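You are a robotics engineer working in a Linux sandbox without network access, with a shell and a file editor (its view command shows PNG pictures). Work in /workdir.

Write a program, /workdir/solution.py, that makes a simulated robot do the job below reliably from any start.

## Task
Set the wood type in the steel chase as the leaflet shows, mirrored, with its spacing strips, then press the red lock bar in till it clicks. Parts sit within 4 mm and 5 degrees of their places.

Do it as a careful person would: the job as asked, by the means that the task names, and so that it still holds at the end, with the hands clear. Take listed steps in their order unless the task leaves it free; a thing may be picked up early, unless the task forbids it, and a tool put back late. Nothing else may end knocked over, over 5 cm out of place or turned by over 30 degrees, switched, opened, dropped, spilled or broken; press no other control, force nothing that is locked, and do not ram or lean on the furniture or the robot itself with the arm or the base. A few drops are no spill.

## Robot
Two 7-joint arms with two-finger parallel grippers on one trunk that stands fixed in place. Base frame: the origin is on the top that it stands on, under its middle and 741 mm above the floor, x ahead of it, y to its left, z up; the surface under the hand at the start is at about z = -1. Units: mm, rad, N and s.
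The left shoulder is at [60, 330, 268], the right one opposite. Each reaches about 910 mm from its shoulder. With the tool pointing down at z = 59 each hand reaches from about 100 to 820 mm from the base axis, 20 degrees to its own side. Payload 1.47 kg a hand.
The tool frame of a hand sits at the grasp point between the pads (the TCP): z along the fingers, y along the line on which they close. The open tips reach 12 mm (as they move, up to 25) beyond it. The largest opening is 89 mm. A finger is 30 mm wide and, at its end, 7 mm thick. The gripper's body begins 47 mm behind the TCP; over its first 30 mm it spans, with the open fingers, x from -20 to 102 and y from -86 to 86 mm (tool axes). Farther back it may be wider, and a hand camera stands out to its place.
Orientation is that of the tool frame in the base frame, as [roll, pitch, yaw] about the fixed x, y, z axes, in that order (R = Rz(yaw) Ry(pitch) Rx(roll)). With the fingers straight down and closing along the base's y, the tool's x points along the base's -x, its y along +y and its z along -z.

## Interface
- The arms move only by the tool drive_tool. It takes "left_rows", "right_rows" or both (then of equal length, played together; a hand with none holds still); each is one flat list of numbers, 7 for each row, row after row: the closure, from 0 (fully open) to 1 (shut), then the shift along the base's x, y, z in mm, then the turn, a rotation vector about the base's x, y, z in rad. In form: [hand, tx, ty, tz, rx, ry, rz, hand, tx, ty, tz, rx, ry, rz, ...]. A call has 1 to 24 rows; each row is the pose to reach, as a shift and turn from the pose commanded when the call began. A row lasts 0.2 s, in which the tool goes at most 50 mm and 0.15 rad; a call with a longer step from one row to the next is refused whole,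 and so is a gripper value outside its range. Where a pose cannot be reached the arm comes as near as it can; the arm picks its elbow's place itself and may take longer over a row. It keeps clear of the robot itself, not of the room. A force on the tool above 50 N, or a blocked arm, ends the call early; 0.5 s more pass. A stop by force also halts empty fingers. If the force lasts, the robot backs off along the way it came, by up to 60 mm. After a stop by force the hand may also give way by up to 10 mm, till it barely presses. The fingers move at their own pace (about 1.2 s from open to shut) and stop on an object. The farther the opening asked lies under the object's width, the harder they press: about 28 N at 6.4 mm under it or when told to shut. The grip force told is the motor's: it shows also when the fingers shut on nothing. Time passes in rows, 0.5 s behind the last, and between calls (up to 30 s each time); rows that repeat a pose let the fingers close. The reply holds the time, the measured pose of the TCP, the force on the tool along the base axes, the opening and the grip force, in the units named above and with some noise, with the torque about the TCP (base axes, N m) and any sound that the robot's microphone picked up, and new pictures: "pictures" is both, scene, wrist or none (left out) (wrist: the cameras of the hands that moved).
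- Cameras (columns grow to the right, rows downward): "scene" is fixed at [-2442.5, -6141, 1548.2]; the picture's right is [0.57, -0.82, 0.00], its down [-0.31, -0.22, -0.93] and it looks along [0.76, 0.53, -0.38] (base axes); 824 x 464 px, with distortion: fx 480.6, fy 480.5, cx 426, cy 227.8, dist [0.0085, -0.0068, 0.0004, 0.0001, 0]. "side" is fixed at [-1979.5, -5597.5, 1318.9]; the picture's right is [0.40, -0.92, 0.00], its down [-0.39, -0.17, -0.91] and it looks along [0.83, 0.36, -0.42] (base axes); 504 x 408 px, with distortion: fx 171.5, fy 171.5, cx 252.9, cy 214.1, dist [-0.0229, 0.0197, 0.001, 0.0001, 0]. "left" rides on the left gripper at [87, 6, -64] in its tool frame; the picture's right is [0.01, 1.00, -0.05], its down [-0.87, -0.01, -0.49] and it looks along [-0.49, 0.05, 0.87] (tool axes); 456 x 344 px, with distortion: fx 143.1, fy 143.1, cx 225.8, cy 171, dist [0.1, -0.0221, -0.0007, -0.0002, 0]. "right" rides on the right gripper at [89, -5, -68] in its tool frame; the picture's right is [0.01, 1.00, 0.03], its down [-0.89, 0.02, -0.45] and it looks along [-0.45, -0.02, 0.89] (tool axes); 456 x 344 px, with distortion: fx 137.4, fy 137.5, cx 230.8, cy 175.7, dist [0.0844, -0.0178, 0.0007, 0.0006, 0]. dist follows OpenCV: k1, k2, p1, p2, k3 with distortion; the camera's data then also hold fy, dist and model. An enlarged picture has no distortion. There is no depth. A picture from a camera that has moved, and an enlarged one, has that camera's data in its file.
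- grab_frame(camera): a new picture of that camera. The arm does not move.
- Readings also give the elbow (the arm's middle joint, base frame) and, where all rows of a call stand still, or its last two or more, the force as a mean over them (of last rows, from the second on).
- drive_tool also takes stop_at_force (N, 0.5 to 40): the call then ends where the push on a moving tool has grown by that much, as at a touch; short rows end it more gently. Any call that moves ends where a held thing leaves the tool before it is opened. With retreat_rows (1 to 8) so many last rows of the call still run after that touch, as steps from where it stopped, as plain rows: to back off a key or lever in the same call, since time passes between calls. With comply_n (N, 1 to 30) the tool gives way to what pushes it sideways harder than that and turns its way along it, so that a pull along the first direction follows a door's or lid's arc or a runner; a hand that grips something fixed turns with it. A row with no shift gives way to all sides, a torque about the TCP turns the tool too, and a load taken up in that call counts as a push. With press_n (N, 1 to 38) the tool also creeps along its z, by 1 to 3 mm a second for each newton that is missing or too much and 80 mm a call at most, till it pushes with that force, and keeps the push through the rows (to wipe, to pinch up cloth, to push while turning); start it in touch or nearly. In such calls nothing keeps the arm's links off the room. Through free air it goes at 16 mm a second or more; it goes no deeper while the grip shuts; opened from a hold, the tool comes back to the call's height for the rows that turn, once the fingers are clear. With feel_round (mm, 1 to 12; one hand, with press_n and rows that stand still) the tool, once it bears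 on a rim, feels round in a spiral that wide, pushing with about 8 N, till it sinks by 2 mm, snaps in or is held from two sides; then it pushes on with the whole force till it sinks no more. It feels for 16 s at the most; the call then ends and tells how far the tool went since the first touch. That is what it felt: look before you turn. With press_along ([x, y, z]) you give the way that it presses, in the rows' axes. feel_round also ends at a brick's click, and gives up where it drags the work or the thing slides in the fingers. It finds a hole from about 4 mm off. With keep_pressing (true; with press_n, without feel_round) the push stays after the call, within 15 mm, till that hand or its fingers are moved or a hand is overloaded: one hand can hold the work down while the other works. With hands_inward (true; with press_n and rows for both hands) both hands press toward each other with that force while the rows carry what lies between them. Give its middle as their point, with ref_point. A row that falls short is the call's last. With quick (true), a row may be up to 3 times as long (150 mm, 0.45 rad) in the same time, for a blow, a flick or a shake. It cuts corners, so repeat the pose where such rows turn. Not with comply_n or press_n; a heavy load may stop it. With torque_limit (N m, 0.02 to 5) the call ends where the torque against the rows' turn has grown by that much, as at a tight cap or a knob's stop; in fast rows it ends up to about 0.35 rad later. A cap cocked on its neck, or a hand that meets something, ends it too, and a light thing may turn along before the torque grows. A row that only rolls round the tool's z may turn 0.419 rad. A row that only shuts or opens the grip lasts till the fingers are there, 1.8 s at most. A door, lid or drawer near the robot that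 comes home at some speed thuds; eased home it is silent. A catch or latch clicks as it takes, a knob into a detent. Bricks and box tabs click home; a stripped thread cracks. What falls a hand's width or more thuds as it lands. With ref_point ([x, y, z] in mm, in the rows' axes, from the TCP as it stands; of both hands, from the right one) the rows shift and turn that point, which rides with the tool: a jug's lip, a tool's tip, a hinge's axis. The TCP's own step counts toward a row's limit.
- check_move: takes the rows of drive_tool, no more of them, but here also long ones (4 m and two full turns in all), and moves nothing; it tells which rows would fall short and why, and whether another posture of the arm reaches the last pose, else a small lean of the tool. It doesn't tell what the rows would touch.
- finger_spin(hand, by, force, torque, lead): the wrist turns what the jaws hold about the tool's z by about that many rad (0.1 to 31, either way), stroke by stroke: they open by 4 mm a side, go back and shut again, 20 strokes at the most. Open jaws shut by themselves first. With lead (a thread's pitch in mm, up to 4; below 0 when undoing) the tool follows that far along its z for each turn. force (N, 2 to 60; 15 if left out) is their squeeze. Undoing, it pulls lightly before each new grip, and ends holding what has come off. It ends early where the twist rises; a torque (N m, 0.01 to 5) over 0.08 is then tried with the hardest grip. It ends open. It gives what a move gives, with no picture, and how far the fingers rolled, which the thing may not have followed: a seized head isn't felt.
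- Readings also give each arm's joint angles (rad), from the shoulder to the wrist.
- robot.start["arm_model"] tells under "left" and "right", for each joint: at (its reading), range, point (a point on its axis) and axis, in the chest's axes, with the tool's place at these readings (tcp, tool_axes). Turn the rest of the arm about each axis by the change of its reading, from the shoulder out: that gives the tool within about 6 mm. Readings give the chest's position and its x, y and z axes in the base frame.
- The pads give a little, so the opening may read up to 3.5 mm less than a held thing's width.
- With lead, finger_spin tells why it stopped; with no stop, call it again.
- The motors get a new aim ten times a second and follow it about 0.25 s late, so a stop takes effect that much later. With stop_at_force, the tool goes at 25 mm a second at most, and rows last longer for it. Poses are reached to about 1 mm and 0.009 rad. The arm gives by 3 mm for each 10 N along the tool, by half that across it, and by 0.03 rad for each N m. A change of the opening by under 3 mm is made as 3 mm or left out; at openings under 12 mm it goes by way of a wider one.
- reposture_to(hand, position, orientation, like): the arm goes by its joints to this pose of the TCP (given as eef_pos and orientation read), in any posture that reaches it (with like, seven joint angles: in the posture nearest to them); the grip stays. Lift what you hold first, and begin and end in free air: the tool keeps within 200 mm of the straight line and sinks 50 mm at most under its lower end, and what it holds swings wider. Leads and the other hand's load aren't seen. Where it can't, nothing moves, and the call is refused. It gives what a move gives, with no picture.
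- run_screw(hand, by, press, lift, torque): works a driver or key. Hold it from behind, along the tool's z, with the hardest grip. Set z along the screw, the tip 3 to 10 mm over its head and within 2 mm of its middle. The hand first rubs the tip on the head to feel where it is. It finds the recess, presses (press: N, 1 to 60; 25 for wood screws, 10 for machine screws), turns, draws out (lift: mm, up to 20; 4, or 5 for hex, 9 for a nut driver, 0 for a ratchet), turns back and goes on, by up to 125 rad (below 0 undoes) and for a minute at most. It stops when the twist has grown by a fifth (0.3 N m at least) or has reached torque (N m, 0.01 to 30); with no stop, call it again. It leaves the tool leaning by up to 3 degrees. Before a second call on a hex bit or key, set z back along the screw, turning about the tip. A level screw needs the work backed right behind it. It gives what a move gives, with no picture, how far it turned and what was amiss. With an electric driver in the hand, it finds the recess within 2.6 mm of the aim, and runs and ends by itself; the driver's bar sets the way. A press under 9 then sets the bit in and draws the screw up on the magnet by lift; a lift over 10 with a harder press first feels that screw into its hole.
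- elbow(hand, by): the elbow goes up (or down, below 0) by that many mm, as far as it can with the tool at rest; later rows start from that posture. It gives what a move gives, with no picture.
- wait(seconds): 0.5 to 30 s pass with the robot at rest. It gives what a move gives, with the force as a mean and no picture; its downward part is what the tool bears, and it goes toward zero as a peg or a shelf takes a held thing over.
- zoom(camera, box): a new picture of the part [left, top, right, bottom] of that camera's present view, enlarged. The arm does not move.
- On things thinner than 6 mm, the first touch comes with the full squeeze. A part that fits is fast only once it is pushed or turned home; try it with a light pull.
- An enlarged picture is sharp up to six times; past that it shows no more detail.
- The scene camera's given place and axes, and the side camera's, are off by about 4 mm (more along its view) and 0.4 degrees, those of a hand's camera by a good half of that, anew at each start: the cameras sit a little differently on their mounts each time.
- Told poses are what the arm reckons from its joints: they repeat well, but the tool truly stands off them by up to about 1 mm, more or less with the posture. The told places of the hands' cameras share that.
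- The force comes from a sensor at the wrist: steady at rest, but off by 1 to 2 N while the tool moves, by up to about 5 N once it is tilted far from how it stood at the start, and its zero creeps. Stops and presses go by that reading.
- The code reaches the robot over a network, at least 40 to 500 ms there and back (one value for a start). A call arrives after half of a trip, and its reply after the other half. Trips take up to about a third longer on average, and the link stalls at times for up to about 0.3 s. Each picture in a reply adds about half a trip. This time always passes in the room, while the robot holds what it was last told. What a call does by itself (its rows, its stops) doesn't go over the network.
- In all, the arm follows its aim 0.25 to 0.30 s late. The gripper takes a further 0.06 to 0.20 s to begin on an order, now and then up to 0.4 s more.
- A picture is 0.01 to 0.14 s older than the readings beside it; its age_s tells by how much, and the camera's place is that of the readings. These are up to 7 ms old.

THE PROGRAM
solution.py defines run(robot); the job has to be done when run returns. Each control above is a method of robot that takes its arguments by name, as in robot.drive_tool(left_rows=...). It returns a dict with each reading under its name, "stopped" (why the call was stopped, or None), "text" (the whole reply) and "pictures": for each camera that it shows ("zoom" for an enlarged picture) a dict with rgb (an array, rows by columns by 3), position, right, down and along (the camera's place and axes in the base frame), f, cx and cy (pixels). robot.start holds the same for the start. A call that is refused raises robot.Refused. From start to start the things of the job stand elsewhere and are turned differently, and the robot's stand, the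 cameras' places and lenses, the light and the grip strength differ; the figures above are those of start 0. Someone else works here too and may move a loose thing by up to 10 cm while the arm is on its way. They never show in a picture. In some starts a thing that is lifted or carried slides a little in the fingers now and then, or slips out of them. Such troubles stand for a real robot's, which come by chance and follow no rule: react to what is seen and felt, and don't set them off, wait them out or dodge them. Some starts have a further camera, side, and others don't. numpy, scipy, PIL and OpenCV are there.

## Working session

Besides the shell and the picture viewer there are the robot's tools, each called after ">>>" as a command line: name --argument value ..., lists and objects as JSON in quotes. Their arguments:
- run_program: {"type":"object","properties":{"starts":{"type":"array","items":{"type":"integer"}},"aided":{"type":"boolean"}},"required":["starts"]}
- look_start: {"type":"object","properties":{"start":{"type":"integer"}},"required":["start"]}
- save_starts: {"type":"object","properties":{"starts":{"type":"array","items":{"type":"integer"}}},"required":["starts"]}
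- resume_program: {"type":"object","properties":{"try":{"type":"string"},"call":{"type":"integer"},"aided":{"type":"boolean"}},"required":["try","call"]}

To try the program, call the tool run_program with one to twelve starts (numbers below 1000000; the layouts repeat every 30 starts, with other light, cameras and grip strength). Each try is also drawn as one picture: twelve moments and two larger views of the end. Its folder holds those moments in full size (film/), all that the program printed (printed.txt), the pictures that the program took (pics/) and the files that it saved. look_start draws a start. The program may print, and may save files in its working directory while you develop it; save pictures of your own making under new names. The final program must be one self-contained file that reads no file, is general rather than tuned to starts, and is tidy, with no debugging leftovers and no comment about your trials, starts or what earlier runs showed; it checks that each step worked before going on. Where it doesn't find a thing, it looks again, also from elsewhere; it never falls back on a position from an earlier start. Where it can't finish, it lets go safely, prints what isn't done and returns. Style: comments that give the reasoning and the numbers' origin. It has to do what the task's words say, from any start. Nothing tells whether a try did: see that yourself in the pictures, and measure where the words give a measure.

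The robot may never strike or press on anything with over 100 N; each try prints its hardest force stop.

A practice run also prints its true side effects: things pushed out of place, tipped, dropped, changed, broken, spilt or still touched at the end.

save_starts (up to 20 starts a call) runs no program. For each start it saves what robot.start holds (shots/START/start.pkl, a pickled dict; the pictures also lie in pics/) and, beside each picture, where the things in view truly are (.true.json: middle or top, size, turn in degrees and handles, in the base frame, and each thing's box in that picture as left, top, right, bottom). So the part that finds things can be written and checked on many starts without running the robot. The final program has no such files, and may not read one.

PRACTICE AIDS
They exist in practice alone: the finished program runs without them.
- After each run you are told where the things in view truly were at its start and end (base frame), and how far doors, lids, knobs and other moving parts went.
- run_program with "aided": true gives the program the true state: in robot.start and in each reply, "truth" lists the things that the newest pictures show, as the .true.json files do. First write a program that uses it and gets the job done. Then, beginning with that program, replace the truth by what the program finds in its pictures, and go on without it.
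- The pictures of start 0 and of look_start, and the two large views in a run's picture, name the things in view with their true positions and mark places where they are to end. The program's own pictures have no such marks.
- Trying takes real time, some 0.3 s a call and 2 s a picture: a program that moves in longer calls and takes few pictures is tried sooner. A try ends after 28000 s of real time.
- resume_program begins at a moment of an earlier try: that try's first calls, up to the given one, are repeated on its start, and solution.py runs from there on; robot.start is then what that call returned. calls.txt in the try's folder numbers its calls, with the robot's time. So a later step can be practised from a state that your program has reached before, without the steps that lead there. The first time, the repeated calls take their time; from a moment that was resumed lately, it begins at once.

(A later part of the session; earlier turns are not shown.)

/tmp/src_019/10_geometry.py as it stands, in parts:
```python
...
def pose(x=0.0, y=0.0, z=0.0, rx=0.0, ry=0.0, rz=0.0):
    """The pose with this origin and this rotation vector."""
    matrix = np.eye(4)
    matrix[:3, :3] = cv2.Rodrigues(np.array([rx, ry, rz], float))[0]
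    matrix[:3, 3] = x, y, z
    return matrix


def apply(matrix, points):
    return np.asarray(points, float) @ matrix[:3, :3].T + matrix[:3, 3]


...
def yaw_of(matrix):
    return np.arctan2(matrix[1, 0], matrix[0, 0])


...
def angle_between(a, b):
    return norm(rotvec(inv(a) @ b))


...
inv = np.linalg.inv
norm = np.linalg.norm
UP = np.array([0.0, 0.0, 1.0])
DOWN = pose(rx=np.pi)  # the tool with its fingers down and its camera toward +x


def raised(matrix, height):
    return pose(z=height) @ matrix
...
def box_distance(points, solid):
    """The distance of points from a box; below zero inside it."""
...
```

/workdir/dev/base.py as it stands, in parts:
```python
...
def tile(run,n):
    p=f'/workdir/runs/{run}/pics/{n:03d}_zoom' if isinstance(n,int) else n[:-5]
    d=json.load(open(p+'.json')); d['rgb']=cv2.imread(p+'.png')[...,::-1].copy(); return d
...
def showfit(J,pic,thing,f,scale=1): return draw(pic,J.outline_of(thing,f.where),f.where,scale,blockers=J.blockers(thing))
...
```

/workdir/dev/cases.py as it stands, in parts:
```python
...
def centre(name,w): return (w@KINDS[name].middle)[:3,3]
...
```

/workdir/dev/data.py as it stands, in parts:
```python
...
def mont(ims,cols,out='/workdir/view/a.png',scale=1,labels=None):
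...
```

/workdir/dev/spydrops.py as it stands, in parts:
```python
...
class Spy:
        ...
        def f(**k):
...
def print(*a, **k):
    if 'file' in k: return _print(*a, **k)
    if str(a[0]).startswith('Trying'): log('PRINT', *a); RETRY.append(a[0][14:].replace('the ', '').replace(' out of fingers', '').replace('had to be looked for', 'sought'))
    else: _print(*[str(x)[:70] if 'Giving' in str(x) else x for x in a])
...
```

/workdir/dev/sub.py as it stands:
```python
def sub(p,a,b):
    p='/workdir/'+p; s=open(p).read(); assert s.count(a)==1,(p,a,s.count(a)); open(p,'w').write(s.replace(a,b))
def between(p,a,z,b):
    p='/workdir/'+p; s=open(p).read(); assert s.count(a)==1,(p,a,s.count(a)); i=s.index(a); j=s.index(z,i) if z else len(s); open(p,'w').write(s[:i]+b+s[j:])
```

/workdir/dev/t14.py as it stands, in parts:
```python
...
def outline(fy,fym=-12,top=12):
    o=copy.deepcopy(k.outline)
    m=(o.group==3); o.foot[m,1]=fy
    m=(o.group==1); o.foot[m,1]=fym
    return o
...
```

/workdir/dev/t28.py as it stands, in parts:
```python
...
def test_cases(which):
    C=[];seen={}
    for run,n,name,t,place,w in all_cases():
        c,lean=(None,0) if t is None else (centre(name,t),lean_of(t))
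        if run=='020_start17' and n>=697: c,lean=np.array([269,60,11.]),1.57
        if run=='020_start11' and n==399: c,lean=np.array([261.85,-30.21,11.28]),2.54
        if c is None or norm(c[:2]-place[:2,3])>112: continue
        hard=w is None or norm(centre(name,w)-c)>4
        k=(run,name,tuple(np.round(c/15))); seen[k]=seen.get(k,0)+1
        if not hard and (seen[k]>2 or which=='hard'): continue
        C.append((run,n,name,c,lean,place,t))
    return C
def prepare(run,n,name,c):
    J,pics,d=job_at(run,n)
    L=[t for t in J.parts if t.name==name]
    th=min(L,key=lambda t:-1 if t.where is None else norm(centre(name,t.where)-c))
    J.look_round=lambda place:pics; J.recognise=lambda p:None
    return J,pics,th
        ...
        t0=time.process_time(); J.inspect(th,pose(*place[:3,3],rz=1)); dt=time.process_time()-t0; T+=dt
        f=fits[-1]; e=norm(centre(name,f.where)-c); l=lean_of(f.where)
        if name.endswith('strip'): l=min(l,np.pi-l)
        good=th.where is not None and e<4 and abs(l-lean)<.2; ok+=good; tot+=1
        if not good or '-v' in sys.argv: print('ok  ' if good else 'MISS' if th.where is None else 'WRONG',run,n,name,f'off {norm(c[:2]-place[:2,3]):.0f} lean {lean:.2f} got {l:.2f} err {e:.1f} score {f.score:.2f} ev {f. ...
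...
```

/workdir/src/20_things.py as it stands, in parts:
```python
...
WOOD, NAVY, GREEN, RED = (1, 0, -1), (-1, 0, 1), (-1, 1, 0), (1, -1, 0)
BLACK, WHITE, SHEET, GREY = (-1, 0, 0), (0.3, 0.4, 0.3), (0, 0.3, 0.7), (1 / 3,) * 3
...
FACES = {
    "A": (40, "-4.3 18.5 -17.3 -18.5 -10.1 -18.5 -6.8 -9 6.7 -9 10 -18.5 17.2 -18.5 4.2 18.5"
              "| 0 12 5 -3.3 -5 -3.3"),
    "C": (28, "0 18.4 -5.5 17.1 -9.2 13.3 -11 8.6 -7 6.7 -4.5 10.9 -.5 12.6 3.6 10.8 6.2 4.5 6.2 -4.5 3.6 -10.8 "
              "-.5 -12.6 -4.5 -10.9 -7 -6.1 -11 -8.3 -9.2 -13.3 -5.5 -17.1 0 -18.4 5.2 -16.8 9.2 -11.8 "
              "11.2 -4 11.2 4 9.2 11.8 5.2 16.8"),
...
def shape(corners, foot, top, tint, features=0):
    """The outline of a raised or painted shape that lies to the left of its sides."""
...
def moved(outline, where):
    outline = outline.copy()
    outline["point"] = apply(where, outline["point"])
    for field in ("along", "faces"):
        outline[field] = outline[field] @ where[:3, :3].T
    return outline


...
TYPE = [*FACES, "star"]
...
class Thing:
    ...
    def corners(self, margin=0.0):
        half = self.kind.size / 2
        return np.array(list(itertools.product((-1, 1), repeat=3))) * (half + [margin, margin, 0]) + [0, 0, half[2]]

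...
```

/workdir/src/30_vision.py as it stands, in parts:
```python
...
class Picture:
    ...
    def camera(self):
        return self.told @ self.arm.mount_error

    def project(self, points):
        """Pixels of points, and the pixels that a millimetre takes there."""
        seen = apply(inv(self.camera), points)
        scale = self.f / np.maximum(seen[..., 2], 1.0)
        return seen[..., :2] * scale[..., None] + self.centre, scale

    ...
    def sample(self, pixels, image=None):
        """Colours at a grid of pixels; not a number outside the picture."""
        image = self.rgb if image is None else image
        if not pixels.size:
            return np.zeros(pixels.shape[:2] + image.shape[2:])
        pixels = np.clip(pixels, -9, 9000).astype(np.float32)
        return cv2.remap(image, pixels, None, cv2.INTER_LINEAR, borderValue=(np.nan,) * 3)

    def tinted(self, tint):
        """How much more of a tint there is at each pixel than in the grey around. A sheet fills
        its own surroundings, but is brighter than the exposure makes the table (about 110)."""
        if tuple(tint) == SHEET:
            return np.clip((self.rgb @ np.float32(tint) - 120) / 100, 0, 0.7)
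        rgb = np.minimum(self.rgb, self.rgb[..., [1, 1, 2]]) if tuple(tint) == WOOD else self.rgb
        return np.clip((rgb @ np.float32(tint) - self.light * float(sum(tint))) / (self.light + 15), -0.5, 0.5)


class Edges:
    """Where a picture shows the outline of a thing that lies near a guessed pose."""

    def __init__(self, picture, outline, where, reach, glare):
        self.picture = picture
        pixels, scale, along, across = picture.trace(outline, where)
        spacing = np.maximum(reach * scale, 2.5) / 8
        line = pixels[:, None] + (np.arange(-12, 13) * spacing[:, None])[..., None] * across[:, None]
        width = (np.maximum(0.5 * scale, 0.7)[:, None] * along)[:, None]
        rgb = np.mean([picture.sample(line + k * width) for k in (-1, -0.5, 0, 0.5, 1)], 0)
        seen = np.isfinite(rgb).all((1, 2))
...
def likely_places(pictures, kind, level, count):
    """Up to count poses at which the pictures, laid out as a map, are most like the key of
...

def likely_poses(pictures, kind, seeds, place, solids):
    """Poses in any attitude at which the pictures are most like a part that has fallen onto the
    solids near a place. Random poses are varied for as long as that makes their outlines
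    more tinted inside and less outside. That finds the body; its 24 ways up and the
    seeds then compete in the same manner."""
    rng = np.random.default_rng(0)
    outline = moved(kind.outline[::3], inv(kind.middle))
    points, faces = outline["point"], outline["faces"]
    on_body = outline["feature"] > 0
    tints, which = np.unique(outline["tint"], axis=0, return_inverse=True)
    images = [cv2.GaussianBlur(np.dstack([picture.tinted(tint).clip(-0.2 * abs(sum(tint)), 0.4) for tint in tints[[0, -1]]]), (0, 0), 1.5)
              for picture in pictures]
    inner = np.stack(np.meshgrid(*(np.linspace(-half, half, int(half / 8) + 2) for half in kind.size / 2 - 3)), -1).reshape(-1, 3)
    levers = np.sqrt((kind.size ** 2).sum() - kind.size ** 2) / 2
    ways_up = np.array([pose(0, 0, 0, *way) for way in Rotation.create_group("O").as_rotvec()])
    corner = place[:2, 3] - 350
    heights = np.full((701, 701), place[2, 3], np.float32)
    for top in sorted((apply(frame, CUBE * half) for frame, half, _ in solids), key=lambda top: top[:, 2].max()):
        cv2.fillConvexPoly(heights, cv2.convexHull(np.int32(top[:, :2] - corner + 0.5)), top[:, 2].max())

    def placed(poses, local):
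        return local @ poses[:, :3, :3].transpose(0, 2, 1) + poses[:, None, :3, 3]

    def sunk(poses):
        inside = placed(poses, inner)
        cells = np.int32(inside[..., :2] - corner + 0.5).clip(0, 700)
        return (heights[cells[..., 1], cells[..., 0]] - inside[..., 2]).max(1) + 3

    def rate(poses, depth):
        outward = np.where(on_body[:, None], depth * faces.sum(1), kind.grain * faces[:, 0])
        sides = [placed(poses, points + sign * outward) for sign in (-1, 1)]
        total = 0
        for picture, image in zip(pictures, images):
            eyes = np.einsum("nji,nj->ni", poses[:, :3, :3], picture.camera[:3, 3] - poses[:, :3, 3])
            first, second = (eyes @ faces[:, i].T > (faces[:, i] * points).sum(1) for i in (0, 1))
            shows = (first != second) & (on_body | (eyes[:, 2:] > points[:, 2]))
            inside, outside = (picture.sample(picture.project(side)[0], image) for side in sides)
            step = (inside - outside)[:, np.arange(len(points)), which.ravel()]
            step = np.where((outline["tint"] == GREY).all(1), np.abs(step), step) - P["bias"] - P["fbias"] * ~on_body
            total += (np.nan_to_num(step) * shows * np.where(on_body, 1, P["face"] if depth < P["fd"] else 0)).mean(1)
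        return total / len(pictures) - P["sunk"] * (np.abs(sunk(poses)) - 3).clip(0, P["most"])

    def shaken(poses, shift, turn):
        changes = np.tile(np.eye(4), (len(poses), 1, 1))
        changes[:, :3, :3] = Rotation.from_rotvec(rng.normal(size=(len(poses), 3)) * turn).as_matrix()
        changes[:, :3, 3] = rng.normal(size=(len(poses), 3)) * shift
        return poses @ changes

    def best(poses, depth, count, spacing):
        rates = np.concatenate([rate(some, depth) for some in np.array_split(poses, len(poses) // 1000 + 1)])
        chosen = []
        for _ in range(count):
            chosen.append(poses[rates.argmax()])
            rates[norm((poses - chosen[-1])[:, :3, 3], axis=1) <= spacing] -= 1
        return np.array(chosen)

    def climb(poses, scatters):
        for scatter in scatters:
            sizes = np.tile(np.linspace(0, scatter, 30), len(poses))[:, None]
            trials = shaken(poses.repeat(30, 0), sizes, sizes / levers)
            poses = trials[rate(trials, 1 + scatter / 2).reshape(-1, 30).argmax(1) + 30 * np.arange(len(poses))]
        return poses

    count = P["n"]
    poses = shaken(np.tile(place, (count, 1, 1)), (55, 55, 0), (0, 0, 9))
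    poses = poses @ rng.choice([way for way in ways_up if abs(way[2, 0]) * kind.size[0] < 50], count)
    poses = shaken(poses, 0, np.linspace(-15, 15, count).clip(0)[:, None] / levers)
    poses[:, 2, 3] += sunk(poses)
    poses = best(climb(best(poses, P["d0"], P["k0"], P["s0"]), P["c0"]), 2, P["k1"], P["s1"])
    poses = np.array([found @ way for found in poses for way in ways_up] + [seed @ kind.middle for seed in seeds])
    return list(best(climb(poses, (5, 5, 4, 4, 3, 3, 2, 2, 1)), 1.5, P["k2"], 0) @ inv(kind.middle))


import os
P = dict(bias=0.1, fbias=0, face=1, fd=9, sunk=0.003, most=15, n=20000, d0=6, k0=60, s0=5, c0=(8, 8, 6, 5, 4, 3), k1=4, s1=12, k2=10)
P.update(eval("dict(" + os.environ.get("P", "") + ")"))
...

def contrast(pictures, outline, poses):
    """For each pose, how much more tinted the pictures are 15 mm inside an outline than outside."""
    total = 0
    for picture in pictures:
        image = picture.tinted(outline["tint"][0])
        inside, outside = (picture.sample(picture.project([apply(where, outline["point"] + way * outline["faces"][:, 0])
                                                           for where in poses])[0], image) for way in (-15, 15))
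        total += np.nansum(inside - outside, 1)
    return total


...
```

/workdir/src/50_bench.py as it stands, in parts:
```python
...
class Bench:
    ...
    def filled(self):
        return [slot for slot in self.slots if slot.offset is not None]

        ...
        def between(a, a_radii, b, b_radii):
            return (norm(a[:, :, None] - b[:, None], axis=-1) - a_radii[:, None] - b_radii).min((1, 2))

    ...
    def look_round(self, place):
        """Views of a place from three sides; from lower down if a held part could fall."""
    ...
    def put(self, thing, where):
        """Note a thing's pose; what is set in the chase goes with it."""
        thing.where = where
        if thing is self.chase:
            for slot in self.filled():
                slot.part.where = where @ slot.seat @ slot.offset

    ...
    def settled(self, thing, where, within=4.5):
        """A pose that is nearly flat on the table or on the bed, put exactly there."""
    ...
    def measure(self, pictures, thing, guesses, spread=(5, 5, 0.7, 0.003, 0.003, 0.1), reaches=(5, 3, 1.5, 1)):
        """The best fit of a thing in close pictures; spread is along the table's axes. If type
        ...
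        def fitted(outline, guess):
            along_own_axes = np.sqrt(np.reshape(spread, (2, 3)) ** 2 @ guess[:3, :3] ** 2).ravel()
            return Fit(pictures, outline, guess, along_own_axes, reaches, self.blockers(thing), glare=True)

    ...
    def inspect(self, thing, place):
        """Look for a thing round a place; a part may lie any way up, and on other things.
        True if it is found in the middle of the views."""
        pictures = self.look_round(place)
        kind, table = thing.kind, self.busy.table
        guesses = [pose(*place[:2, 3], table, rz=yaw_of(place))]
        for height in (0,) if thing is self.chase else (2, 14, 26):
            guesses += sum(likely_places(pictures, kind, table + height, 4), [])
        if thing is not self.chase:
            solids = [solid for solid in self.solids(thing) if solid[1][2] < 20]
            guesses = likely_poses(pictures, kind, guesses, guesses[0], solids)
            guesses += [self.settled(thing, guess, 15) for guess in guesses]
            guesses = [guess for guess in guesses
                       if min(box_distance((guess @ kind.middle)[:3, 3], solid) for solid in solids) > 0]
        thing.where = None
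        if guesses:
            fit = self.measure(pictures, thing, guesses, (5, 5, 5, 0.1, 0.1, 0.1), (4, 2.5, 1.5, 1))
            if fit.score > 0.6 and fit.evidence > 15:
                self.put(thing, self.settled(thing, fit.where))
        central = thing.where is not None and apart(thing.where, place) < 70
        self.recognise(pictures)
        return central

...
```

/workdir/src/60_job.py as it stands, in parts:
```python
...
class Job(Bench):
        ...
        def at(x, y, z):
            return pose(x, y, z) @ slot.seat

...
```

```bash
cd /workdir/dev && cat > /tmp/e.py <<'EOF'
from sub import *
between('src/50_bench.py','''            guesses = [guess for guess in guesses
''','''        central = thing''','''        fits = [self.measure(pictures, thing, [guess], (5, 5, 5, 0.1, 0.1, 0.1), (4, 2.5, 1.5, 1)) for guess in guesses]
        fits = [fit for fit in fits if thing is self.chase
                or min(box_distance((fit.where @ kind.middle)[:3, 3], solid) for solid in solids) > 3]
        self.fits = fits
        thing.where = None
        if fits:
            fit = max(fits, key=lambda fit: fit.evidence)
            if fit.score > 0.6 and fit.evidence > 15:
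                self.put(thing, self.settled(thing, fit.where))
''')
sub('dev/t28.py','f=fits[-1];','f=max(J.fits or fits,key=lambda f:f.evidence);')
EOF
PYTHONPATH=. python /tmp/e.py && export P="most=99" && time H=200 ./par t28.py all -v | awk '{printf "%s\n",$0}' | cut -c1-100 | sort -k1,1 -k14,14n | awk '$1!="ok" || $(NF-3)<0.9 || $(NF-1)<120'
```

```text
35 of 42 2.2s each
37 of 42 2.1s each
MISS 020_start17 524 E off 92 lean 1.08 got 1.82 err 121.2 score 0.43 ev -9 2.3s
MISS 020_start17 560 E off 103 lean 1.08 got 2.44 err 205.2 score 0.43 ev -14 2.3s
WRONG 018_start7 482 brown strip off 5 lean 0.00 got 0.86 err 9.3 score 0.66 ev 63 1.5s
WRONG 018_start7 545 brown strip off 1 lean 0.00 got 0.21 err 9.6 score 0.62 ev 55 1.5s
WRONG 019_start5 135 brown strip off 76 lean 0.00 got 0.24 err 0.7 score 0.84 ev 126 1.5s
WRONG 020_start12 503 green strip off 11 lean 0.00 got 0.12 err 4.5 score 0.80 ev 68 1.4s
WRONG 020_start17 533 E off 72 lean 1.08 got 2.74 err 110.5 score 0.64 ev 20 2.4s
WRONG 020_start17 790 E off 95 lean 1.57 got 1.80 err 2.4 score 0.66 ev 38 2.5s
WRONG 020_start17 551 E off 10 lean 1.08 got 2.45 err 191.4 score 0.70 ev 16 2.2s
WRONG 020_start17 569 E off 108 lean 1.08 got 2.04 err 2.5 score 0.85 ev 97 2.4s
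WRONG 020_start17 866 E off 109 lean 1.57 got 0.01 err 45.7 score 0.94 ev 299 2.4s
WRONG 020_start17 772 E off 74 lean 1.57 got 0.01 err 45.6 score 0.96 ev 208 2.6s
ok   018_start8 502 lock bar off 1 lean 0.00 got 0.04 err 0.4 score 0.89 ev 268 2.0s
ok   020_start10 187 brown strip off 80 lean 0.00 got 0.07 err 1.3 score 0.89 ev 170 1.6s
ok   020_start11 123 green strip off 1 lean 0.00 got 0.12 err 0.3 score 0.86 ev 140 1.4s
ok   020_start13 314 brown strip off 28 lean 0.29 got 0.29 err 0.4 score 0.84 ev 148 1.5s
ok   020_start13 383 brown strip off 4 lean 0.29 got 0.30 err 0.0 score 0.83 ev 153 1.5s
ok   020_start13 99 green strip off 68 lean 0.00 got 0.02 err 0.8 score 0.81 ev 126 1.4s
ok   020_start9 661 lock bar off 15 lean 0.29 got 0.29 err 0.1 score 0.88 ev 267 2.2s
ok   020_start11 399 star off 55 lean 2.54 got 2.64 err 1.3 score 0.70 ev 70 2.0s
ok   020_start17 697 E off 23 lean 1.57 got 1.57 err 2.2 score 0.72 ev 96 2.2s
ok   020_start16 379 U off 93 lean 1.57 got 1.52 err 3.0 score 0.81 ev 96 2.1s
ok   020_start13 509 E off 13 lean 0.00 got 0.00 err 0.9 score 0.83 ev 249 2.4s
ok   020_start17 754 E off 103 lean 1.57 got 1.57 err 0.8 score 0.86 ev 85 2.5s
ok   020_start17 885 E off 47 lean 1.57 got 1.58 err 0.6 score 0.86 ev 118 2.5s
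ok   020_start17 904 E off 35 lean 1.57 got 1.58 err 0.9 score 0.86 ev 118 2.4s
ok   020_start11 541 E off 87 lean 1.57 got 1.57 err 0.3 score 0.87 ev 146 2.3s
ok   020_start17 468 E off 19 lean 1.08 got 1.10 err 0.8 score 0.87 ev 157 2.1s
ok   019_start22 526 K off 0 lean 0.00 got 0.03 err 0.7 score 0.88 ev 166 2.6s
ok   020_start13 271 C off 5 lean 0.55 got 0.55 err 0.0 score 0.88 ev 289 2.1s
ok   020_start16 334 U off 62 lean 1.57 got 1.58 err 1.1 score 0.88 ev 240 2.4s
ok   020_start16 370 U off 11 lean 1.57 got 1.59 err 1.2 score 0.88 ev 109 2.3s
ok   020_start17 954 E off 47 lean 1.57 got 1.57 err 1.0 score 0.89 ev 159 2.3s
ok   020_start16 352 U off 112 lean 1.57 got 1.58 err 1.7 score 0.95 ev 119 2.4s
real	1m40.793s
user	3m12.212s
sys	0m2.764s
```

```bash
cd /workdir/dev && cat > /tmp/e.py <<'EOF'
from sub import *
sub('dev/t28.py','L=[t for t in J.parts if t.name==name]','L=[t for t in J.parts if t.name==name and t not in [s.part for s in J.filled()]]')
sub('dev/t28.py','abs(l-lean)<.2;','abs(l-lean)<.25 and (t is None or name not in FACES or lean>1.3 or angle_between(t,f.where)<.3);')
sub('dev/t28.py',"        hard=w is None","        if run in('018_start7','020_start12') and n>300: continue\n        hard=w is None")
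EOF
PYTHONPATH=. python /tmp/e.py; for p in "most=99" "most=99,fd=3.6" "most=99,bias=0" "most=99,k0=150,k1=8,n=40000" ; do echo "== $p"; P=$p ./par t28.py hard | cut -c1-100; done
```

```text
== most=99
MISS 020_start17 524 E off 92 lean 1.08 got 1.82 err 121.2 score 0.43 ev -9 2.3s
WRONG 020_start17 533 E off 72 lean 1.08 got 2.74 err 110.5 score 0.64 ev 20 2.6s
WRONG 020_start17 551 E off 10 lean 1.08 got 2.45 err 191.4 score 0.70 ev 16 2.2s
MISS 020_start17 560 E off 103 lean 1.08 got 2.44 err 205.2 score 0.43 ev -14 2.5s
WRONG 020_start17 569 E off 108 lean 1.08 got 2.04 err 2.5 score 0.85 ev 97 2.4s
WRONG 020_start17 866 E off 109 lean 1.57 got 1.09 err 247.9 score 0.75 ev 18 2.3s
8 of 11 2.4s each
9 of 12 2.3s each
== most=99,fd=3.6
MISS 020_start17 468 E off 19 lean 1.08 got 1.87 err 10.1 score 0.42 ev -25 2.2s
WRONG 020_start17 533 E off 72 lean 1.08 got 2.64 err 120.7 score 0.92 ev 22 2.4s
MISS 020_start17 551 E off 10 lean 1.08 got 2.44 err 19.1 score 0.46 ev -14 2.1s
WRONG 020_start17 560 E off 103 lean 1.08 got 2.13 err 2.0 score 0.76 ev 55 2.4s
WRONG 020_start17 569 E off 108 lean 1.08 got 1.53 err 57.6 score 0.61 ev 25 2.4s
8 of 11 2.4s each
10 of 12 2.3s each
== most=99,bias=0
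MISS 020_start17 524 E off 92 lean 1.08 got 0.15 err 49.1 score 0.29 ev -82 2.2s
MISS 020_start17 533 E off 72 lean 1.08 got 0.16 err 24.2 score 0.38 ev -53 2.5s
MISS 020_start17 560 E off 103 lean 1.08 got 0.22 err 34.4 score 0.34 ev -72 2.4s
MISS 020_start17 569 E off 108 lean 1.08 got 1.37 err 62.1 score 0.32 ev -82 2.5s
MISS 020_start17 772 E off 74 lean 1.57 got 0.16 err 93.7 score 0.36 ev -66 2.5s
MISS 020_start17 790 E off 95 lean 1.57 got 2.25 err 6.4 score 0.44 ev -15 2.4s
MISS 020_start17 866 E off 109 lean 1.57 got 0.16 err 97.1 score 0.41 ev -42 2.5s
MISS 020_start17 954 E off 47 lean 1.57 got 1.40 err 91.2 score 0.40 ev -30 2.2s
8 of 11 2.4s each
7 of 12 2.3s each
== most=99,k0=150,k1=8,n=40000
WRONG 020_start17 468 E off 19 lean 1.08 got 1.54 err 210.4 score 0.73 ev 28 4.2s
MISS 020_start17 524 E off 92 lean 1.08 got 1.70 err 63.8 score 0.46 ev -9 4.1s
MISS 020_start17 533 E off 72 lean 1.08 got 1.58 err 54.3 score 0.44 ev -14 4.5s
WRONG 020_start17 551 E off 10 lean 1.08 got 2.65 err 200.2 score 0.66 ev 20 4.1s
WRONG 020_start17 560 E off 103 lean 1.08 got 1.01 err 1.7 score 0.68 ev 35 4.4s
MISS 020_start17 569 E off 108 lean 1.08 got 1.52 err 57.0 score 0.59 ev 20 4.4s
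8 of 11 4.2s each
9 of 12 4.1s each
```

```bash
cd /workdir/dev && cat > /tmp/e.py <<'EOF'
from sub import *
sub('src/30_vision.py','picture.tinted(tint).clip(-0.2 * abs(sum(tint)), 0.4)','picture.tinted(tint, P["top"])')
sub('src/30_vision.py','def tinted(self, tint):','def tinted(self, tint, most=0.5):')
sub('src/30_vision.py','(self.light + 15), -0.5, 0.5)','(self.light + 15), -most, most)')
between('src/30_vision.py','''            inside, outside = (picture.sample(picture.project(side)[0], image) for side in sides)
''','''            total += (np.nan''','''            inside, outside = (picture.sample(picture.project(side)[0], image)[:, np.arange(len(points)), which.ravel()] for side in sides)
            step = (inside - outside).clip(P["lo"], P["cap"]) - P["a"] * (P["floor"] - inside).clip(0, P["floor"])
            step = np.where((outline["tint"] == GREY).all(1), np.abs(inside - outside).clip(0, P["cap"]) - 0.1, step) - P["bias"] - P["fbias"] * ~on_body
''')
sub('src/30_vision.py','bias=0.1, fbias=0, face=1, fd=9, sunk=0.003, most=15','top=1, lo=0, cap=0.25, a=1, floor=0.25, bias=0, fbias=0, face=1, fd=9, sunk=0.003, most=99')
EOF
PYTHONPATH=. python /tmp/e.py; for p in "a=1" "a=2" "a=2,fd=3.6" "a=1,fd=3.6"  ; do echo "== $p"; P=$p ./par t28.py hard | cut -c1-100; done
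```

```text
== a=1
WRONG 020_start17 524 E off 92 lean 1.08 got 1.11 err 1.0 score 0.66 ev 68 2.1s
MISS 020_start17 533 E off 72 lean 1.08 got 1.42 err 11.1 score 0.41 ev -27 2.3s
WRONG 020_start17 569 E off 108 lean 1.08 got 2.04 err 2.6 score 0.88 ev 108 2.4s
10 of 11 2.3s each
10 of 12 2.2s each
== a=2
MISS 020_start17 533 E off 72 lean 1.08 got 2.38 err 36.8 score 0.41 ev -26 2.5s
WRONG 020_start17 560 E off 103 lean 1.08 got 2.13 err 1.4 score 0.99 ev 83 2.4s
WRONG 020_start17 569 E off 108 lean 1.08 got 2.04 err 2.7 score 0.86 ev 97 2.4s
9 of 11 2.3s each
11 of 12 2.2s each
== a=2,fd=3.6
WRONG 020_start17 524 E off 92 lean 1.08 got 2.05 err 1.7 score 0.80 ev 85 2.1s
WRONG 020_start17 533 E off 72 lean 1.08 got 2.06 err 1.9 score 0.77 ev 97 2.5s
WRONG 020_start17 551 E off 10 lean 1.08 got 1.12 err 0.1 score 0.86 ev 152 2.1s
WRONG 020_start17 560 E off 103 lean 1.08 got 2.13 err 1.4 score 0.99 ev 83 2.5s
WRONG 020_start17 569 E off 108 lean 1.08 got 2.04 err 2.6 score 0.88 ev 101 2.3s
9 of 11 2.4s each
9 of 12 2.2s each
== a=1,fd=3.6
WRONG 020_start17 560 E off 103 lean 1.08 got 1.04 err 0.6 score 0.80 ev 63 2.4s
WRONG 020_start17 569 E off 108 lean 1.08 got 2.05 err 2.5 score 0.89 ev 121 2.6s
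WRONG 020_start17 954 E off 47 lean 1.57 got 1.84 err 3.4 score 0.64 ev 43 2.2s
10 of 11 2.3s each
10 of 12 2.3s each
```

```bash
cd /workdir/dev && cat > /tmp/e.py <<'EOF'
from sub import *
sub('src/30_vision.py','P["a"] * (P["floor"] - inside).clip(0, P["floor"])','P["a"] * (np.where(on_body, P["floor"], P["ff"]) - inside).clip(0, P["cap"])')
sub('src/30_vision.py','top=1, ','top=1, ff=0, ')
EOF
PYTHONPATH=. python /tmp/e.py; for p in "a=1" "a=1.5,fd=3.6" "a=1.5,fd=3.6,ff=-0.2" "a=1.5,fd=3.6,ff=-0.2,lo=-.25"  "a=1.5,ff=-0.1,lo=-.25"  ; do echo "== $p"; P=$p ./par t28.py hard | cut -c1-100; done
```

```text
== a=1
WRONG 020_start17 569 E off 108 lean 1.08 got 2.04 err 2.7 score 0.86 ev 97 2.2s
11 of 11 2.3s each
11 of 12 2.2s each
== a=1.5,fd=3.6
WRONG 020_start17 468 E off 19 lean 1.08 got 1.98 err 3.3 score 0.70 ev 64 2.1s
WRONG 020_start17 560 E off 103 lean 1.08 got 2.16 err 4.8 score 0.67 ev 39 2.3s
WRONG 020_start17 569 E off 108 lean 1.08 got 2.05 err 2.5 score 0.83 ev 103 2.2s
9 of 11 2.2s each
11 of 12 2.1s each
== a=1.5,fd=3.6,ff=-0.2
WRONG 020_start17 468 E off 19 lean 1.08 got 1.10 err 0.8 score 0.78 ev 124 2.2s
WRONG 020_start17 560 E off 103 lean 1.08 got 2.13 err 1.5 score 0.80 ev 60 2.4s
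WRONG 020_start17 569 E off 108 lean 1.08 got 2.04 err 2.6 score 0.88 ev 101 2.3s
WRONG 020_start17 790 E off 95 lean 1.57 got 0.89 err 8.4 score 0.61 ev 23 2.3s
9 of 11 2.4s each
10 of 12 2.2s each
== a=1.5,fd=3.6,ff=-0.2,lo=-.25
WRONG 020_start17 560 E off 103 lean 1.08 got 2.13 err 1.5 score 0.80 ev 61 2.4s
MISS 020_start17 866 E off 109 lean 1.57 got 3.03 err 125.7 score 0.46 ev -13 2.5s
9 of 11 2.4s each
12 of 12 2.1s each
== a=1.5,ff=-0.1,lo=-.25
WRONG 020_start17 569 E off 108 lean 1.08 got 2.04 err 2.6 score 0.88 ev 108 2.3s
MISS 020_start17 866 E off 109 lean 1.57 got 1.62 err 26.4 score 0.54 ev 12 2.3s
10 of 11 2.2s each
11 of 12 2.2s each
```

```bash
cd /workdir && grep -h "inspected" runs/0{18,19,20}_*/log.txt | grep -v NONE | sed -E 's/.*inspected //; s/\[[^]]*\] \[[^]]*\] lean/lean/' | awk '{for(i=1;i<=NF;i++) if($i=="ev") e=$(i+1); if (e<60) print}' | sort | cut -c1-120 | head -70
```

```text
C True lean 2.72 score 0.66 ev 59 seen 0.48 err [112.39  53.93   0.09] 43.8deg tilt 0
E False lean 0.03 score 0.61 ev 17 seen 1.00 err [-14.85 -44.35  12.02] 90.2deg tilt 0
E False lean 0.08 score 0.74 ev 36 seen 1.00 err [ 22.72 -65.6   16.78] 1.9deg tilt 0
E False lean 0.10 score 0.80 ev 46 seen 1.00 err [ 33.23 -12.41  14.52] -159.9deg tilt 90
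E False lean 3.03 score 0.63 ev 27 seen 0.36 err [  47.54 -264.58    1.5 ] 158.8deg tilt 0
R False lean 0.05 score 0.81 ev 48 seen 0.84 err [-11.92  -2.44   6.9 ] -2.2deg tilt 0
brown strip True lean 0.39 score 0.68 ev 54 seen 0.68 err [-1.32 -0.47  8.21] 0.1deg tilt 0
brown strip True lean 0.53 score 0.70 ev 57 seen 0.67 err [-0.77 -0.95  6.43] 0.1deg tilt 0
brown strip True lean 2.21 score 0.61 ev 41 seen 0.89 err [-0.66  0.67 10.87] -0.0deg tilt 0
brown strip True lean 2.58 score 0.63 ev 40 seen 0.66 err [-0.23 -1.    5.89] 0.2deg tilt 0
brown strip True lean 2.89 score 0.61 ev 39 seen 0.79 err [-1.34 -0.25  9.71] 0.1deg tilt 0
brown strip True lean 2.90 score 0.70 ev 59 seen 0.66 err [-1.01  1.61 10.15] -0.1deg tilt 0
brown strip True lean 2.91 score 0.66 ev 59 seen 0.77 err [-0.91  1.32  9.63] -0.0deg tilt 0
chase False lean 0.01 score 0.35 ev -73 seen 0.15 err [-122.27  -35.9    -0.89] 179.6deg tilt 0
chase False lean 0.01 score 0.57 ev 43 seen 1.00 err [ 0.05 -0.65 -2.17] 0.1deg tilt 0
chase False lean 0.02 score 0.55 ev 29 seen 1.00 err [ 0.12 -0.65 -2.68] -0.3deg tilt 0
chase False lean 0.03 score 0.67 ev 23 seen 0.63 err [ 211.54 -350.15    1.28] -57.7deg tilt 0
chase False lean 0.05 score 0.51 ev 4 seen 0.88 err [ 45.61 -46.33   8.13] -0.7deg tilt 0
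chase False lean 0.05 score 0.61 ev 19 seen 0.81 err [ 212.13 -350.14   -2.35] -57.3deg tilt 0
chase False lean 0.06 score 0.64 ev 26 seen 0.85 err [ 213.56 -348.71   -1.36] -55.9deg tilt 0
chase False lean 0.07 score 0.56 ev 36 seen 1.00 err [ 0.29  3.58 -0.95] -0.5deg tilt 0
chase False lean 0.08 score 0.51 ev 5 seen 1.00 err [ 0.57  3.96 -1.27] -0.5deg tilt 0
green strip False lean 0.13 score 0.00 ev 0 seen 0.00 err [  3.98 -12.8    2.57] -0.6deg tilt 0
green strip False lean 0.13 score 0.00 ev 0 seen 0.00 err [ 2.5  -8.23  3.  ] 0.1deg tilt 0
green strip False lean 0.16 score 0.00 ev 0 seen 0.00 err [  3.72 -12.09   2.93] -0.4deg tilt 0
green strip False lean 0.32 score 0.00 ev 0 seen 0.00 err [  3.9  -11.53   3.19] -0.2deg tilt 0
green strip False lean 0.34 score 0.00 ev 0 seen 0.00 err [ 3.1  -9.86  4.25] -0.2deg tilt 0
green strip False lean 0.36 score 0.00 ev 0 seen 0.00 err [ 3.21 -9.55  4.29] -0.2deg tilt 0
green strip False lean 0.41 score 0.00 ev 0 seen 0.00 err [  4.05 -13.05   3.13] -0.4deg tilt 0
green strip False lean 0.43 score 0.00 ev 0 seen 0.00 err [  3.51 -11.08   3.22] -0.4deg tilt 0
green strip False lean 0.45 score 0.00 ev 0 seen 0.00 err [  4.42 -14.84   3.51] -0.5deg tilt 0
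green strip False lean 0.46 score 0.00 ev 0 seen 0.00 err [  3.16 -11.07   3.35] -0.6deg tilt 0
green strip False lean 0.46 score 0.00 ev 0 seen 0.00 err [  3.97 -12.49   4.24] -0.7deg tilt 0
green strip False lean 0.47 score 0.00 ev 0 seen 0.00 err [  3.28 -11.31   3.44] -0.6deg tilt 0
green strip False lean 0.53 score 0.00 ev 0 seen 0.00 err [  3.87 -12.43   3.85] -0.4deg tilt 0
green strip False lean 0.53 score 0.00 ev 0 seen 0.00 err [  4.9  -15.73   3.74] -0.6deg tilt 0
green strip True lean 0.06 score 0.90 ev 57 seen 0.89 err [ 3.21 -1.71 -1.91] -1.2deg tilt 0
green strip True lean 0.16 score 0.82 ev 46 seen 0.90 err [ 3.2  -1.39  0.74] -2.3deg tilt 0
green strip True lean 0.22 score 0.86 ev 53 seen 0.91 err [ 2.78 -2.57  6.22] -0.3deg tilt 0
green strip True lean 0.24 score 0.89 ev 57 seen 0.91 err [2.3  2.67 0.03] -0.8deg tilt 0
green strip True lean 0.25 score 0.83 ev 47 seen 0.89 err [ 3.35 -2.06  0.32] -3.3deg tilt 0
green strip True lean 0.25 score 0.83 ev 47 seen 0.89 err [ 3.56 -2.61  0.18] -3.6deg tilt 0
green strip True lean 0.25 score 0.90 ev 57 seen 0.89 err [1.88 2.9  0.09] -0.7deg tilt 0
green strip True lean 0.25 score 0.90 ev 59 seen 0.91 err [2.21 1.93 0.49] -0.7deg tilt 0
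green strip True lean 0.25 score 0.91 ev 57 seen 0.86 err [ 2.82 -1.27  4.61] -1.1deg tilt 0
green strip True lean 0.26 score 0.84 ev 50 seen 0.93 err [ 3.22 -0.55  0.71] -0.5deg tilt 0
green strip True lean 0.26 score 0.86 ev 55 seen 0.96 err [0.34 4.96 3.35] -1.0deg tilt 0
green strip True lean 0.26 score 0.89 ev 57 seen 0.91 err [2.12 2.51 0.71] -0.7deg tilt 0
green strip True lean 0.26 score 0.90 ev 57 seen 0.89 err [2.34 1.77 0.36] -0.5deg tilt 0
green strip True lean 0.26 score 0.91 ev 58 seen 0.88 err [2.38 1.8  0.72] -0.5deg tilt 0
green strip True lean 0.27 score 0.86 ev 53 seen 0.91 err [2.06 2.35 0.66] -0.7deg tilt 0
green strip True lean 0.27 score 0.87 ev 53 seen 0.89 err [2.33 1.29 0.96] -0.5deg tilt 0
green strip True lean 0.27 score 0.89 ev 54 seen 0.88 err [3.04 0.01 0.13] -0.5deg tilt 0
green strip True lean 0.28 score 0.89 ev 56 seen 0.90 err [0.86 3.85 2.4 ] -1.7deg tilt 0
green strip True lean 0.29 score 0.93 ev 58 seen 0.85 err [ 1.47 -0.27  5.93] -0.5deg tilt 0
green strip True lean 0.29 score 0.94 ev 58 seen 0.82 err [ 2.   -1.05  5.91] -0.5deg tilt 0
green strip True lean 0.84 score 0.88 ev 52 seen 0.85 err [2.08 1.28 4.06] -0.8deg tilt 0
green strip True lean 0.86 score 0.88 ev 51 seen 0.84 err [ 3.15 -3.22  6.18] -0.3deg tilt 0
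green strip True lean 1.68 score 0.84 ev 53 seen 0.99 err [ 2.97 -7.57 10.8 ] -1.5deg tilt 0
green strip True lean 1.71 score 0.88 ev 54 seen 0.90 err [ 1.31 -5.47 12.99] 0.1deg tilt 0
green strip True lean 2.28 score 0.85 ev 48 seen 0.85 err [ 3.33 -4.6   6.74] -0.3deg tilt 0
star True lean 2.64 score 0.64 ev 52 seen 0.47 err [-1.14  0.09  0.03] 0.2deg tilt 145
```

```bash
cd /workdir/dev && cat > /tmp/e.py <<'EOF'
from sub import *
between('src/30_vision.py','def likely_poses(','def contrast(','''def likely_poses(pictures, kind, seeds, place, solids):
    """Poses in any attitude at which the pictures are most like a part that has fallen onto the
    solids near a place on the table. Random poses, half of them flat, are varied for as long
    as that makes their outlines more tinted inside and less outside, and lets them rest on
    something. That finds the body; its ways up and the seeds then compete in the same manner."""
    rng = np.random.default_rng(0)
    outline = moved(kind.outline[::3], inv(kind.middle))
    points, faces = outline["point"], outline["faces"]
    on_body, grey = outline["feature"] > 0, (outline["tint"] == GREY).all(1)
    tints, which = np.unique(outline["tint"], axis=0, return_inverse=True)
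    images = [cv2.GaussianBlur(np.dstack([picture.tinted(tint, 1) for tint in tints[[0, -1]]]), (0, 0), 1.5)
              for picture in pictures]
    inner = np.array(list(itertools.product(*(np.linspace(-x, x, int(x / 8) + 2) for x in kind.size / 2 - 3))))
    levers = np.sqrt((kind.size ** 2).sum() - kind.size ** 2) / 2
    heights, origin = np.full((701, 701), place[2, 3], np.float32), place[:2, 3] - 350  # a map with 1 mm cells
    for corners in sorted((apply(frame, CUBE * half) for frame, half, _ in solids), key=lambda at: at[:, 2].max()):
        cv2.fillConvexPoly(heights, cv2.convexHull(np.int32(corners[:, :2] - origin)), corners[:, 2].max())

    def placed(poses, local):
        return local @ poses[:, :3, :3].transpose(0, 2, 1) + poses[:, None, :3, 3]

    def sunk(poses):
        inside = placed(poses, inner)
        cells = np.int32(inside[..., :2] - origin).clip(0, 700)
        return (heights[cells[..., 1], cells[..., 0]] - inside[..., 2]).max(1) + 3

    def rate(poses, depth):
        outward = np.where(on_body[:, None], depth * faces.sum(1), kind.grain * faces[:, 0])
        sides = [placed(poses, points + sign * outward) for sign in (-1, 1)]
        total = 0
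        for picture, image in zip(pictures, images):
            eyes = np.einsum("nji,nj->ni", poses[:, :3, :3], picture.camera[:3, 3] - poses[:, :3, 3])
            first, second = (eyes @ faces[:, i].T > (faces[:, i] * points).sum(1) for i in (0, 1))
            shows = (first != second) & (on_body | (eyes[:, 2:] > points[:, 2]))
            inside, outside = (picture.sample(picture.project(side)[0], image)[:, range(len(points)), which.ravel()]
                               for side in sides)
            # Even pale wood has a tint of 0.25, and a stronger edge is no likelier the right one.
            merit = np.where(grey, np.abs(inside - outside).clip(0, 0.25) - 0.1,
                             (inside - outside).clip(0, 0.25) - (0.25 * on_body - inside).clip(0, 0.25))
            total += (np.nan_to_num(merit) * shows).mean(1)
        return total / len(pictures) - 0.003 * (np.abs(sunk(poses)) - 3).clip(0)

    def shaken(poses, shift, turn):
        changes = np.tile(np.eye(4), (len(poses), 1, 1))
        changes[:, :3, :3] = Rotation.from_rotvec(rng.normal(size=(len(poses), 3)) * turn).as_matrix()
        changes[:, :3, 3] = rng.normal(size=(len(poses), 3)) * shift
        return poses @ changes

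    def best(poses, depth, count, spacing):
        rates = np.concatenate([rate(some, depth) for some in np.array_split(poses, len(poses) // 1000 + 1)])
        chosen = []
        for _ in range(count):
            chosen.append(poses[rates.argmax()])
            rates[norm((poses - chosen[-1])[:, :3, 3], axis=1) <= spacing] -= 1
        return np.array(chosen)

    def climb(poses, scatters):
        for scatter in scatters:
            sizes = np.tile(np.linspace(0, scatter, 30), len(poses))[:, None]
            trials = shaken(poses.repeat(30, 0), sizes, sizes / levers)
            poses = trials[rate(trials, 1 + scatter / 2).reshape(-1, 30).argmax(1) + 30 * np.arange(len(poses))]
        return poses

    count = 20000
    poses = shaken(np.tile(place, (count, 1, 1)), (55, 55, 0), (0, 0, 9))
    poses = poses @ rng.choice([way for way in WAYS_UP if kind.name in TYPE or abs(way[2, 0]) < 0.5], count)
    poses = shaken(poses, 0, np.linspace(-15, 15, count).clip(0)[:, None] / levers)
    poses[:, 2, 3] += sunk(poses)
    poses = best(climb(best(poses, 6, 60, 5), (8, 8, 6, 5, 4, 3)), 2, 4, 12)
    poses = np.array([found @ way for found in poses for way in WAYS_UP] + [seed @ kind.middle for seed in seeds])
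    return list(best(climb(poses, (5, 5, 4, 4, 3, 3, 2, 2, 1)), 1.5, 10, 0) @ inv(kind.middle))


''')
between('src/30_vision.py','''    def tinted(self''','''

class Edges''','''    def tinted(self, tint, most=0.5):
        """How much more of a tint there is at each pixel than in the grey around. A sheet fills
        its own surroundings, but is brighter than the exposure makes the table (about 110).
        Wood is told from red paint by its share of green."""
        if tuple(tint) == SHEET:
            return np.clip((self.rgb @ np.float32(tint) - 120) / 100, 0, 0.7)
        rgb = np.minimum(self.rgb, self.rgb[..., [1, 1, 2]]) if tuple(tint) == WOOD else self.rgb
        return np.clip((rgb @ np.float32(tint) - self.light * float(sum(tint))) / (self.light + 15), -most, most)
''')
sub('src/10_geometry.py','''its camera toward +x
''','''its camera toward +x
CUBE = np.array(list(itertools.product((-1, 1), repeat=3)))
WAYS_UP = [pose(0, 0, 0, *turn) for turn in Rotation.create_group("O").as_rotvec()]  # the 24 turns of a cube
''')
sub('src/20_things.py','np.array(list(itertools.product((-1, 1), repeat=3))) * (half','CUBE * (half')
between('src/50_bench.py','''        pictures = self.look_round(place)
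        kind, table''','''        central = thing''','''        def fitted(guesses):
            fits = [self.measure(pictures, thing, [at], (5, 5, 5, 0.1, 0.1, 0.1), (4, 2.5, 1.5, 1)) for at in guesses]
            return sorted((fit for fit in fits if thing is self.chase
                           or min(box_distance((fit.where @ kind.middle)[:3, 3], solid) for solid in solids) > 3),
                          key=lambda fit: -fit.evidence)

        pictures = self.look_round(place)
        kind, table, solids = thing.kind, self.busy.table, [solid for solid in self.solids(thing) if solid[1][2] < 40]
        guesses = [pose(*place[:2, 3], table, rz=yaw_of(place)), place]
        for height in (0,) if thing is self.chase else (2, 14, 26):
            guesses += sum(likely_places(pictures, kind, table + height, 4), [])
        if thing is not self.chase:
            guesses = likely_poses(pictures, kind, guesses, guesses[0], solids)
            guesses += [self.settled(thing, guess, 15) for guess in guesses]
        fits = fitted(guesses)
        if fits and thing.name in TYPE:  # a body fits about as well after half a turn
            turns = [pose(0, 0, 10.5, *np.pi * axis) @ pose(z=-10.5) for axis in np.eye(3)]
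            fits = sorted(fits + fitted(fits[0].where @ turns), key=lambda fit: -fit.evidence)
        thing.where = None
        if fits and fits[0].score > 0.6 and fits[0].evidence > 30:
            self.put(thing, self.settled(thing, fits[0].where))
        self.fits = fits
''')
EOF
PYTHONPATH=. python /tmp/e.py;  time H=200 ./par t28.py all -v | awk '{printf "%s\n",$0}' | cut -c1-100 | sort -k1,1 -k14,14n | awk '$1!="ok" || $(NF-3)<0.8 || $(NF-1)<100'
```

```text
38 of 40 2.0s each
38 of 41 2.1s each
MISS 020_start17 866 E off 109 lean 1.57 got 2.38 err 106.9 score 0.42 ev -28 2.2s
MISS 020_start11 411 star off 5 lean 2.54 got 1.80 err 56.6 score 0.59 ev 28 1.9s
WRONG 020_start11 399 star off 55 lean 2.54 got 3.02 err 52.1 score 0.62 ev 31 1.9s
WRONG 020_start17 569 E off 108 lean 1.08 got 2.04 err 2.6 score 0.88 ev 111 2.2s
WRONG 020_start17 560 E off 103 lean 1.08 got 2.13 err 1.4 score 0.99 ev 81 2.2s
ok   020_start17 533 E off 72 lean 1.08 got 1.09 err 1.1 score 0.70 ev 168 2.2s
ok   020_start17 885 E off 47 lean 1.57 got 1.58 err 2.6 score 0.77 ev 83 2.0s
ok   020_start17 524 E off 92 lean 1.08 got 1.09 err 1.3 score 0.78 ev 133 2.0s
ok   020_start11 541 E off 87 lean 1.57 got 1.66 err 1.4 score 0.79 ev 117 2.3s
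ok   020_start17 697 E off 23 lean 1.57 got 1.57 err 2.3 score 0.84 ev 91 2.1s
ok   020_start17 754 E off 103 lean 1.57 got 1.57 err 0.8 score 0.85 ev 85 2.1s
real	1m31.744s
user	2m55.561s
sys	0m1.305s
```

```bash
cd /workdir/dev && cat > t30.py <<'EOF'
from t28 import *
ims=[]
for run,n,name,c,lean,place,t in test_cases('all'):
    if f'{run[4:]}:{n}' not in sys.argv: continue
    J,pics,th=prepare(run,n,name,c); th.where=None; J.inspect(th,pose(*place[:3,3],rz=1)); f=J.fits[0]
    print([(round(g.score,2),g.evidence,round(norm(centre(name,g.where)-c))) for g in J.fits[:8]])
    if t is not None: g=J.measure(pics,th,[t],(5,5,5,.1,.1,.1),(4,2.5,1.5,1)); print('truth',g.score,g.evidence)
    for p in pics:
        im=showfit(J,p,th,f,2); q=(p.project(c)[0]*2).astype(int); im=np.pad(im,((600,600),(600,600),(0,0))); q=np.clip(q+600,200,np.array(im.shape[1::-1])-200)
        ims.append(im[q[1]-160:q[1]+160,q[0]-180:q[0]+180])
mont(ims,3)
EOF
python t30.py start11:399 start11:411 start17:569
```

```text
[(np.float64(0.62), np.int64(31), 52), (np.float64(0.62), np.int64(31), 52), (np.float64(0.24), np.int64(-74), 50), (np.float64(0.23), np.int64(-78), 49), (np.float64(0.23), np.int64(-78), 49), (np.float64(0.31), np.int64(-92), 83), (np.float64(0.31), np.int64(-92), 83), (np.float64(0.3), np.int64(-108), 71)]
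[(np.float64(0.59), np.int64(28), 57), (np.float64(0.59), np.int64(28), 57), (np.float64(0.43), np.int64(-30), 57), (np.float64(0.43), np.int64(-30), 57), (np.float64(0.42), np.int64(-37), 57), (np.float64(0.36), np.int64(-77), 60), (np.float64(0.36), np.int64(-77), 60), (np.float64(0.39), np.int64(-81), 62)]
truth 0.9382022471910112 156
[(np.float64(0.88), np.int64(111), 3), (np.float64(0.88), np.int64(111), 3), (np.float64(0.81), np.int64(111), 1), (np.float64(0.86), np.int64(97), 3), (np.float64(0.86), np.int64(97), 3), (np.float64(0.74), np.int64(83), 1), (np.float64(0.81), np.int64(80), 3), (np.float64(0.61), np.int64(26), 4)]
truth 0.8186274509803921 130
```

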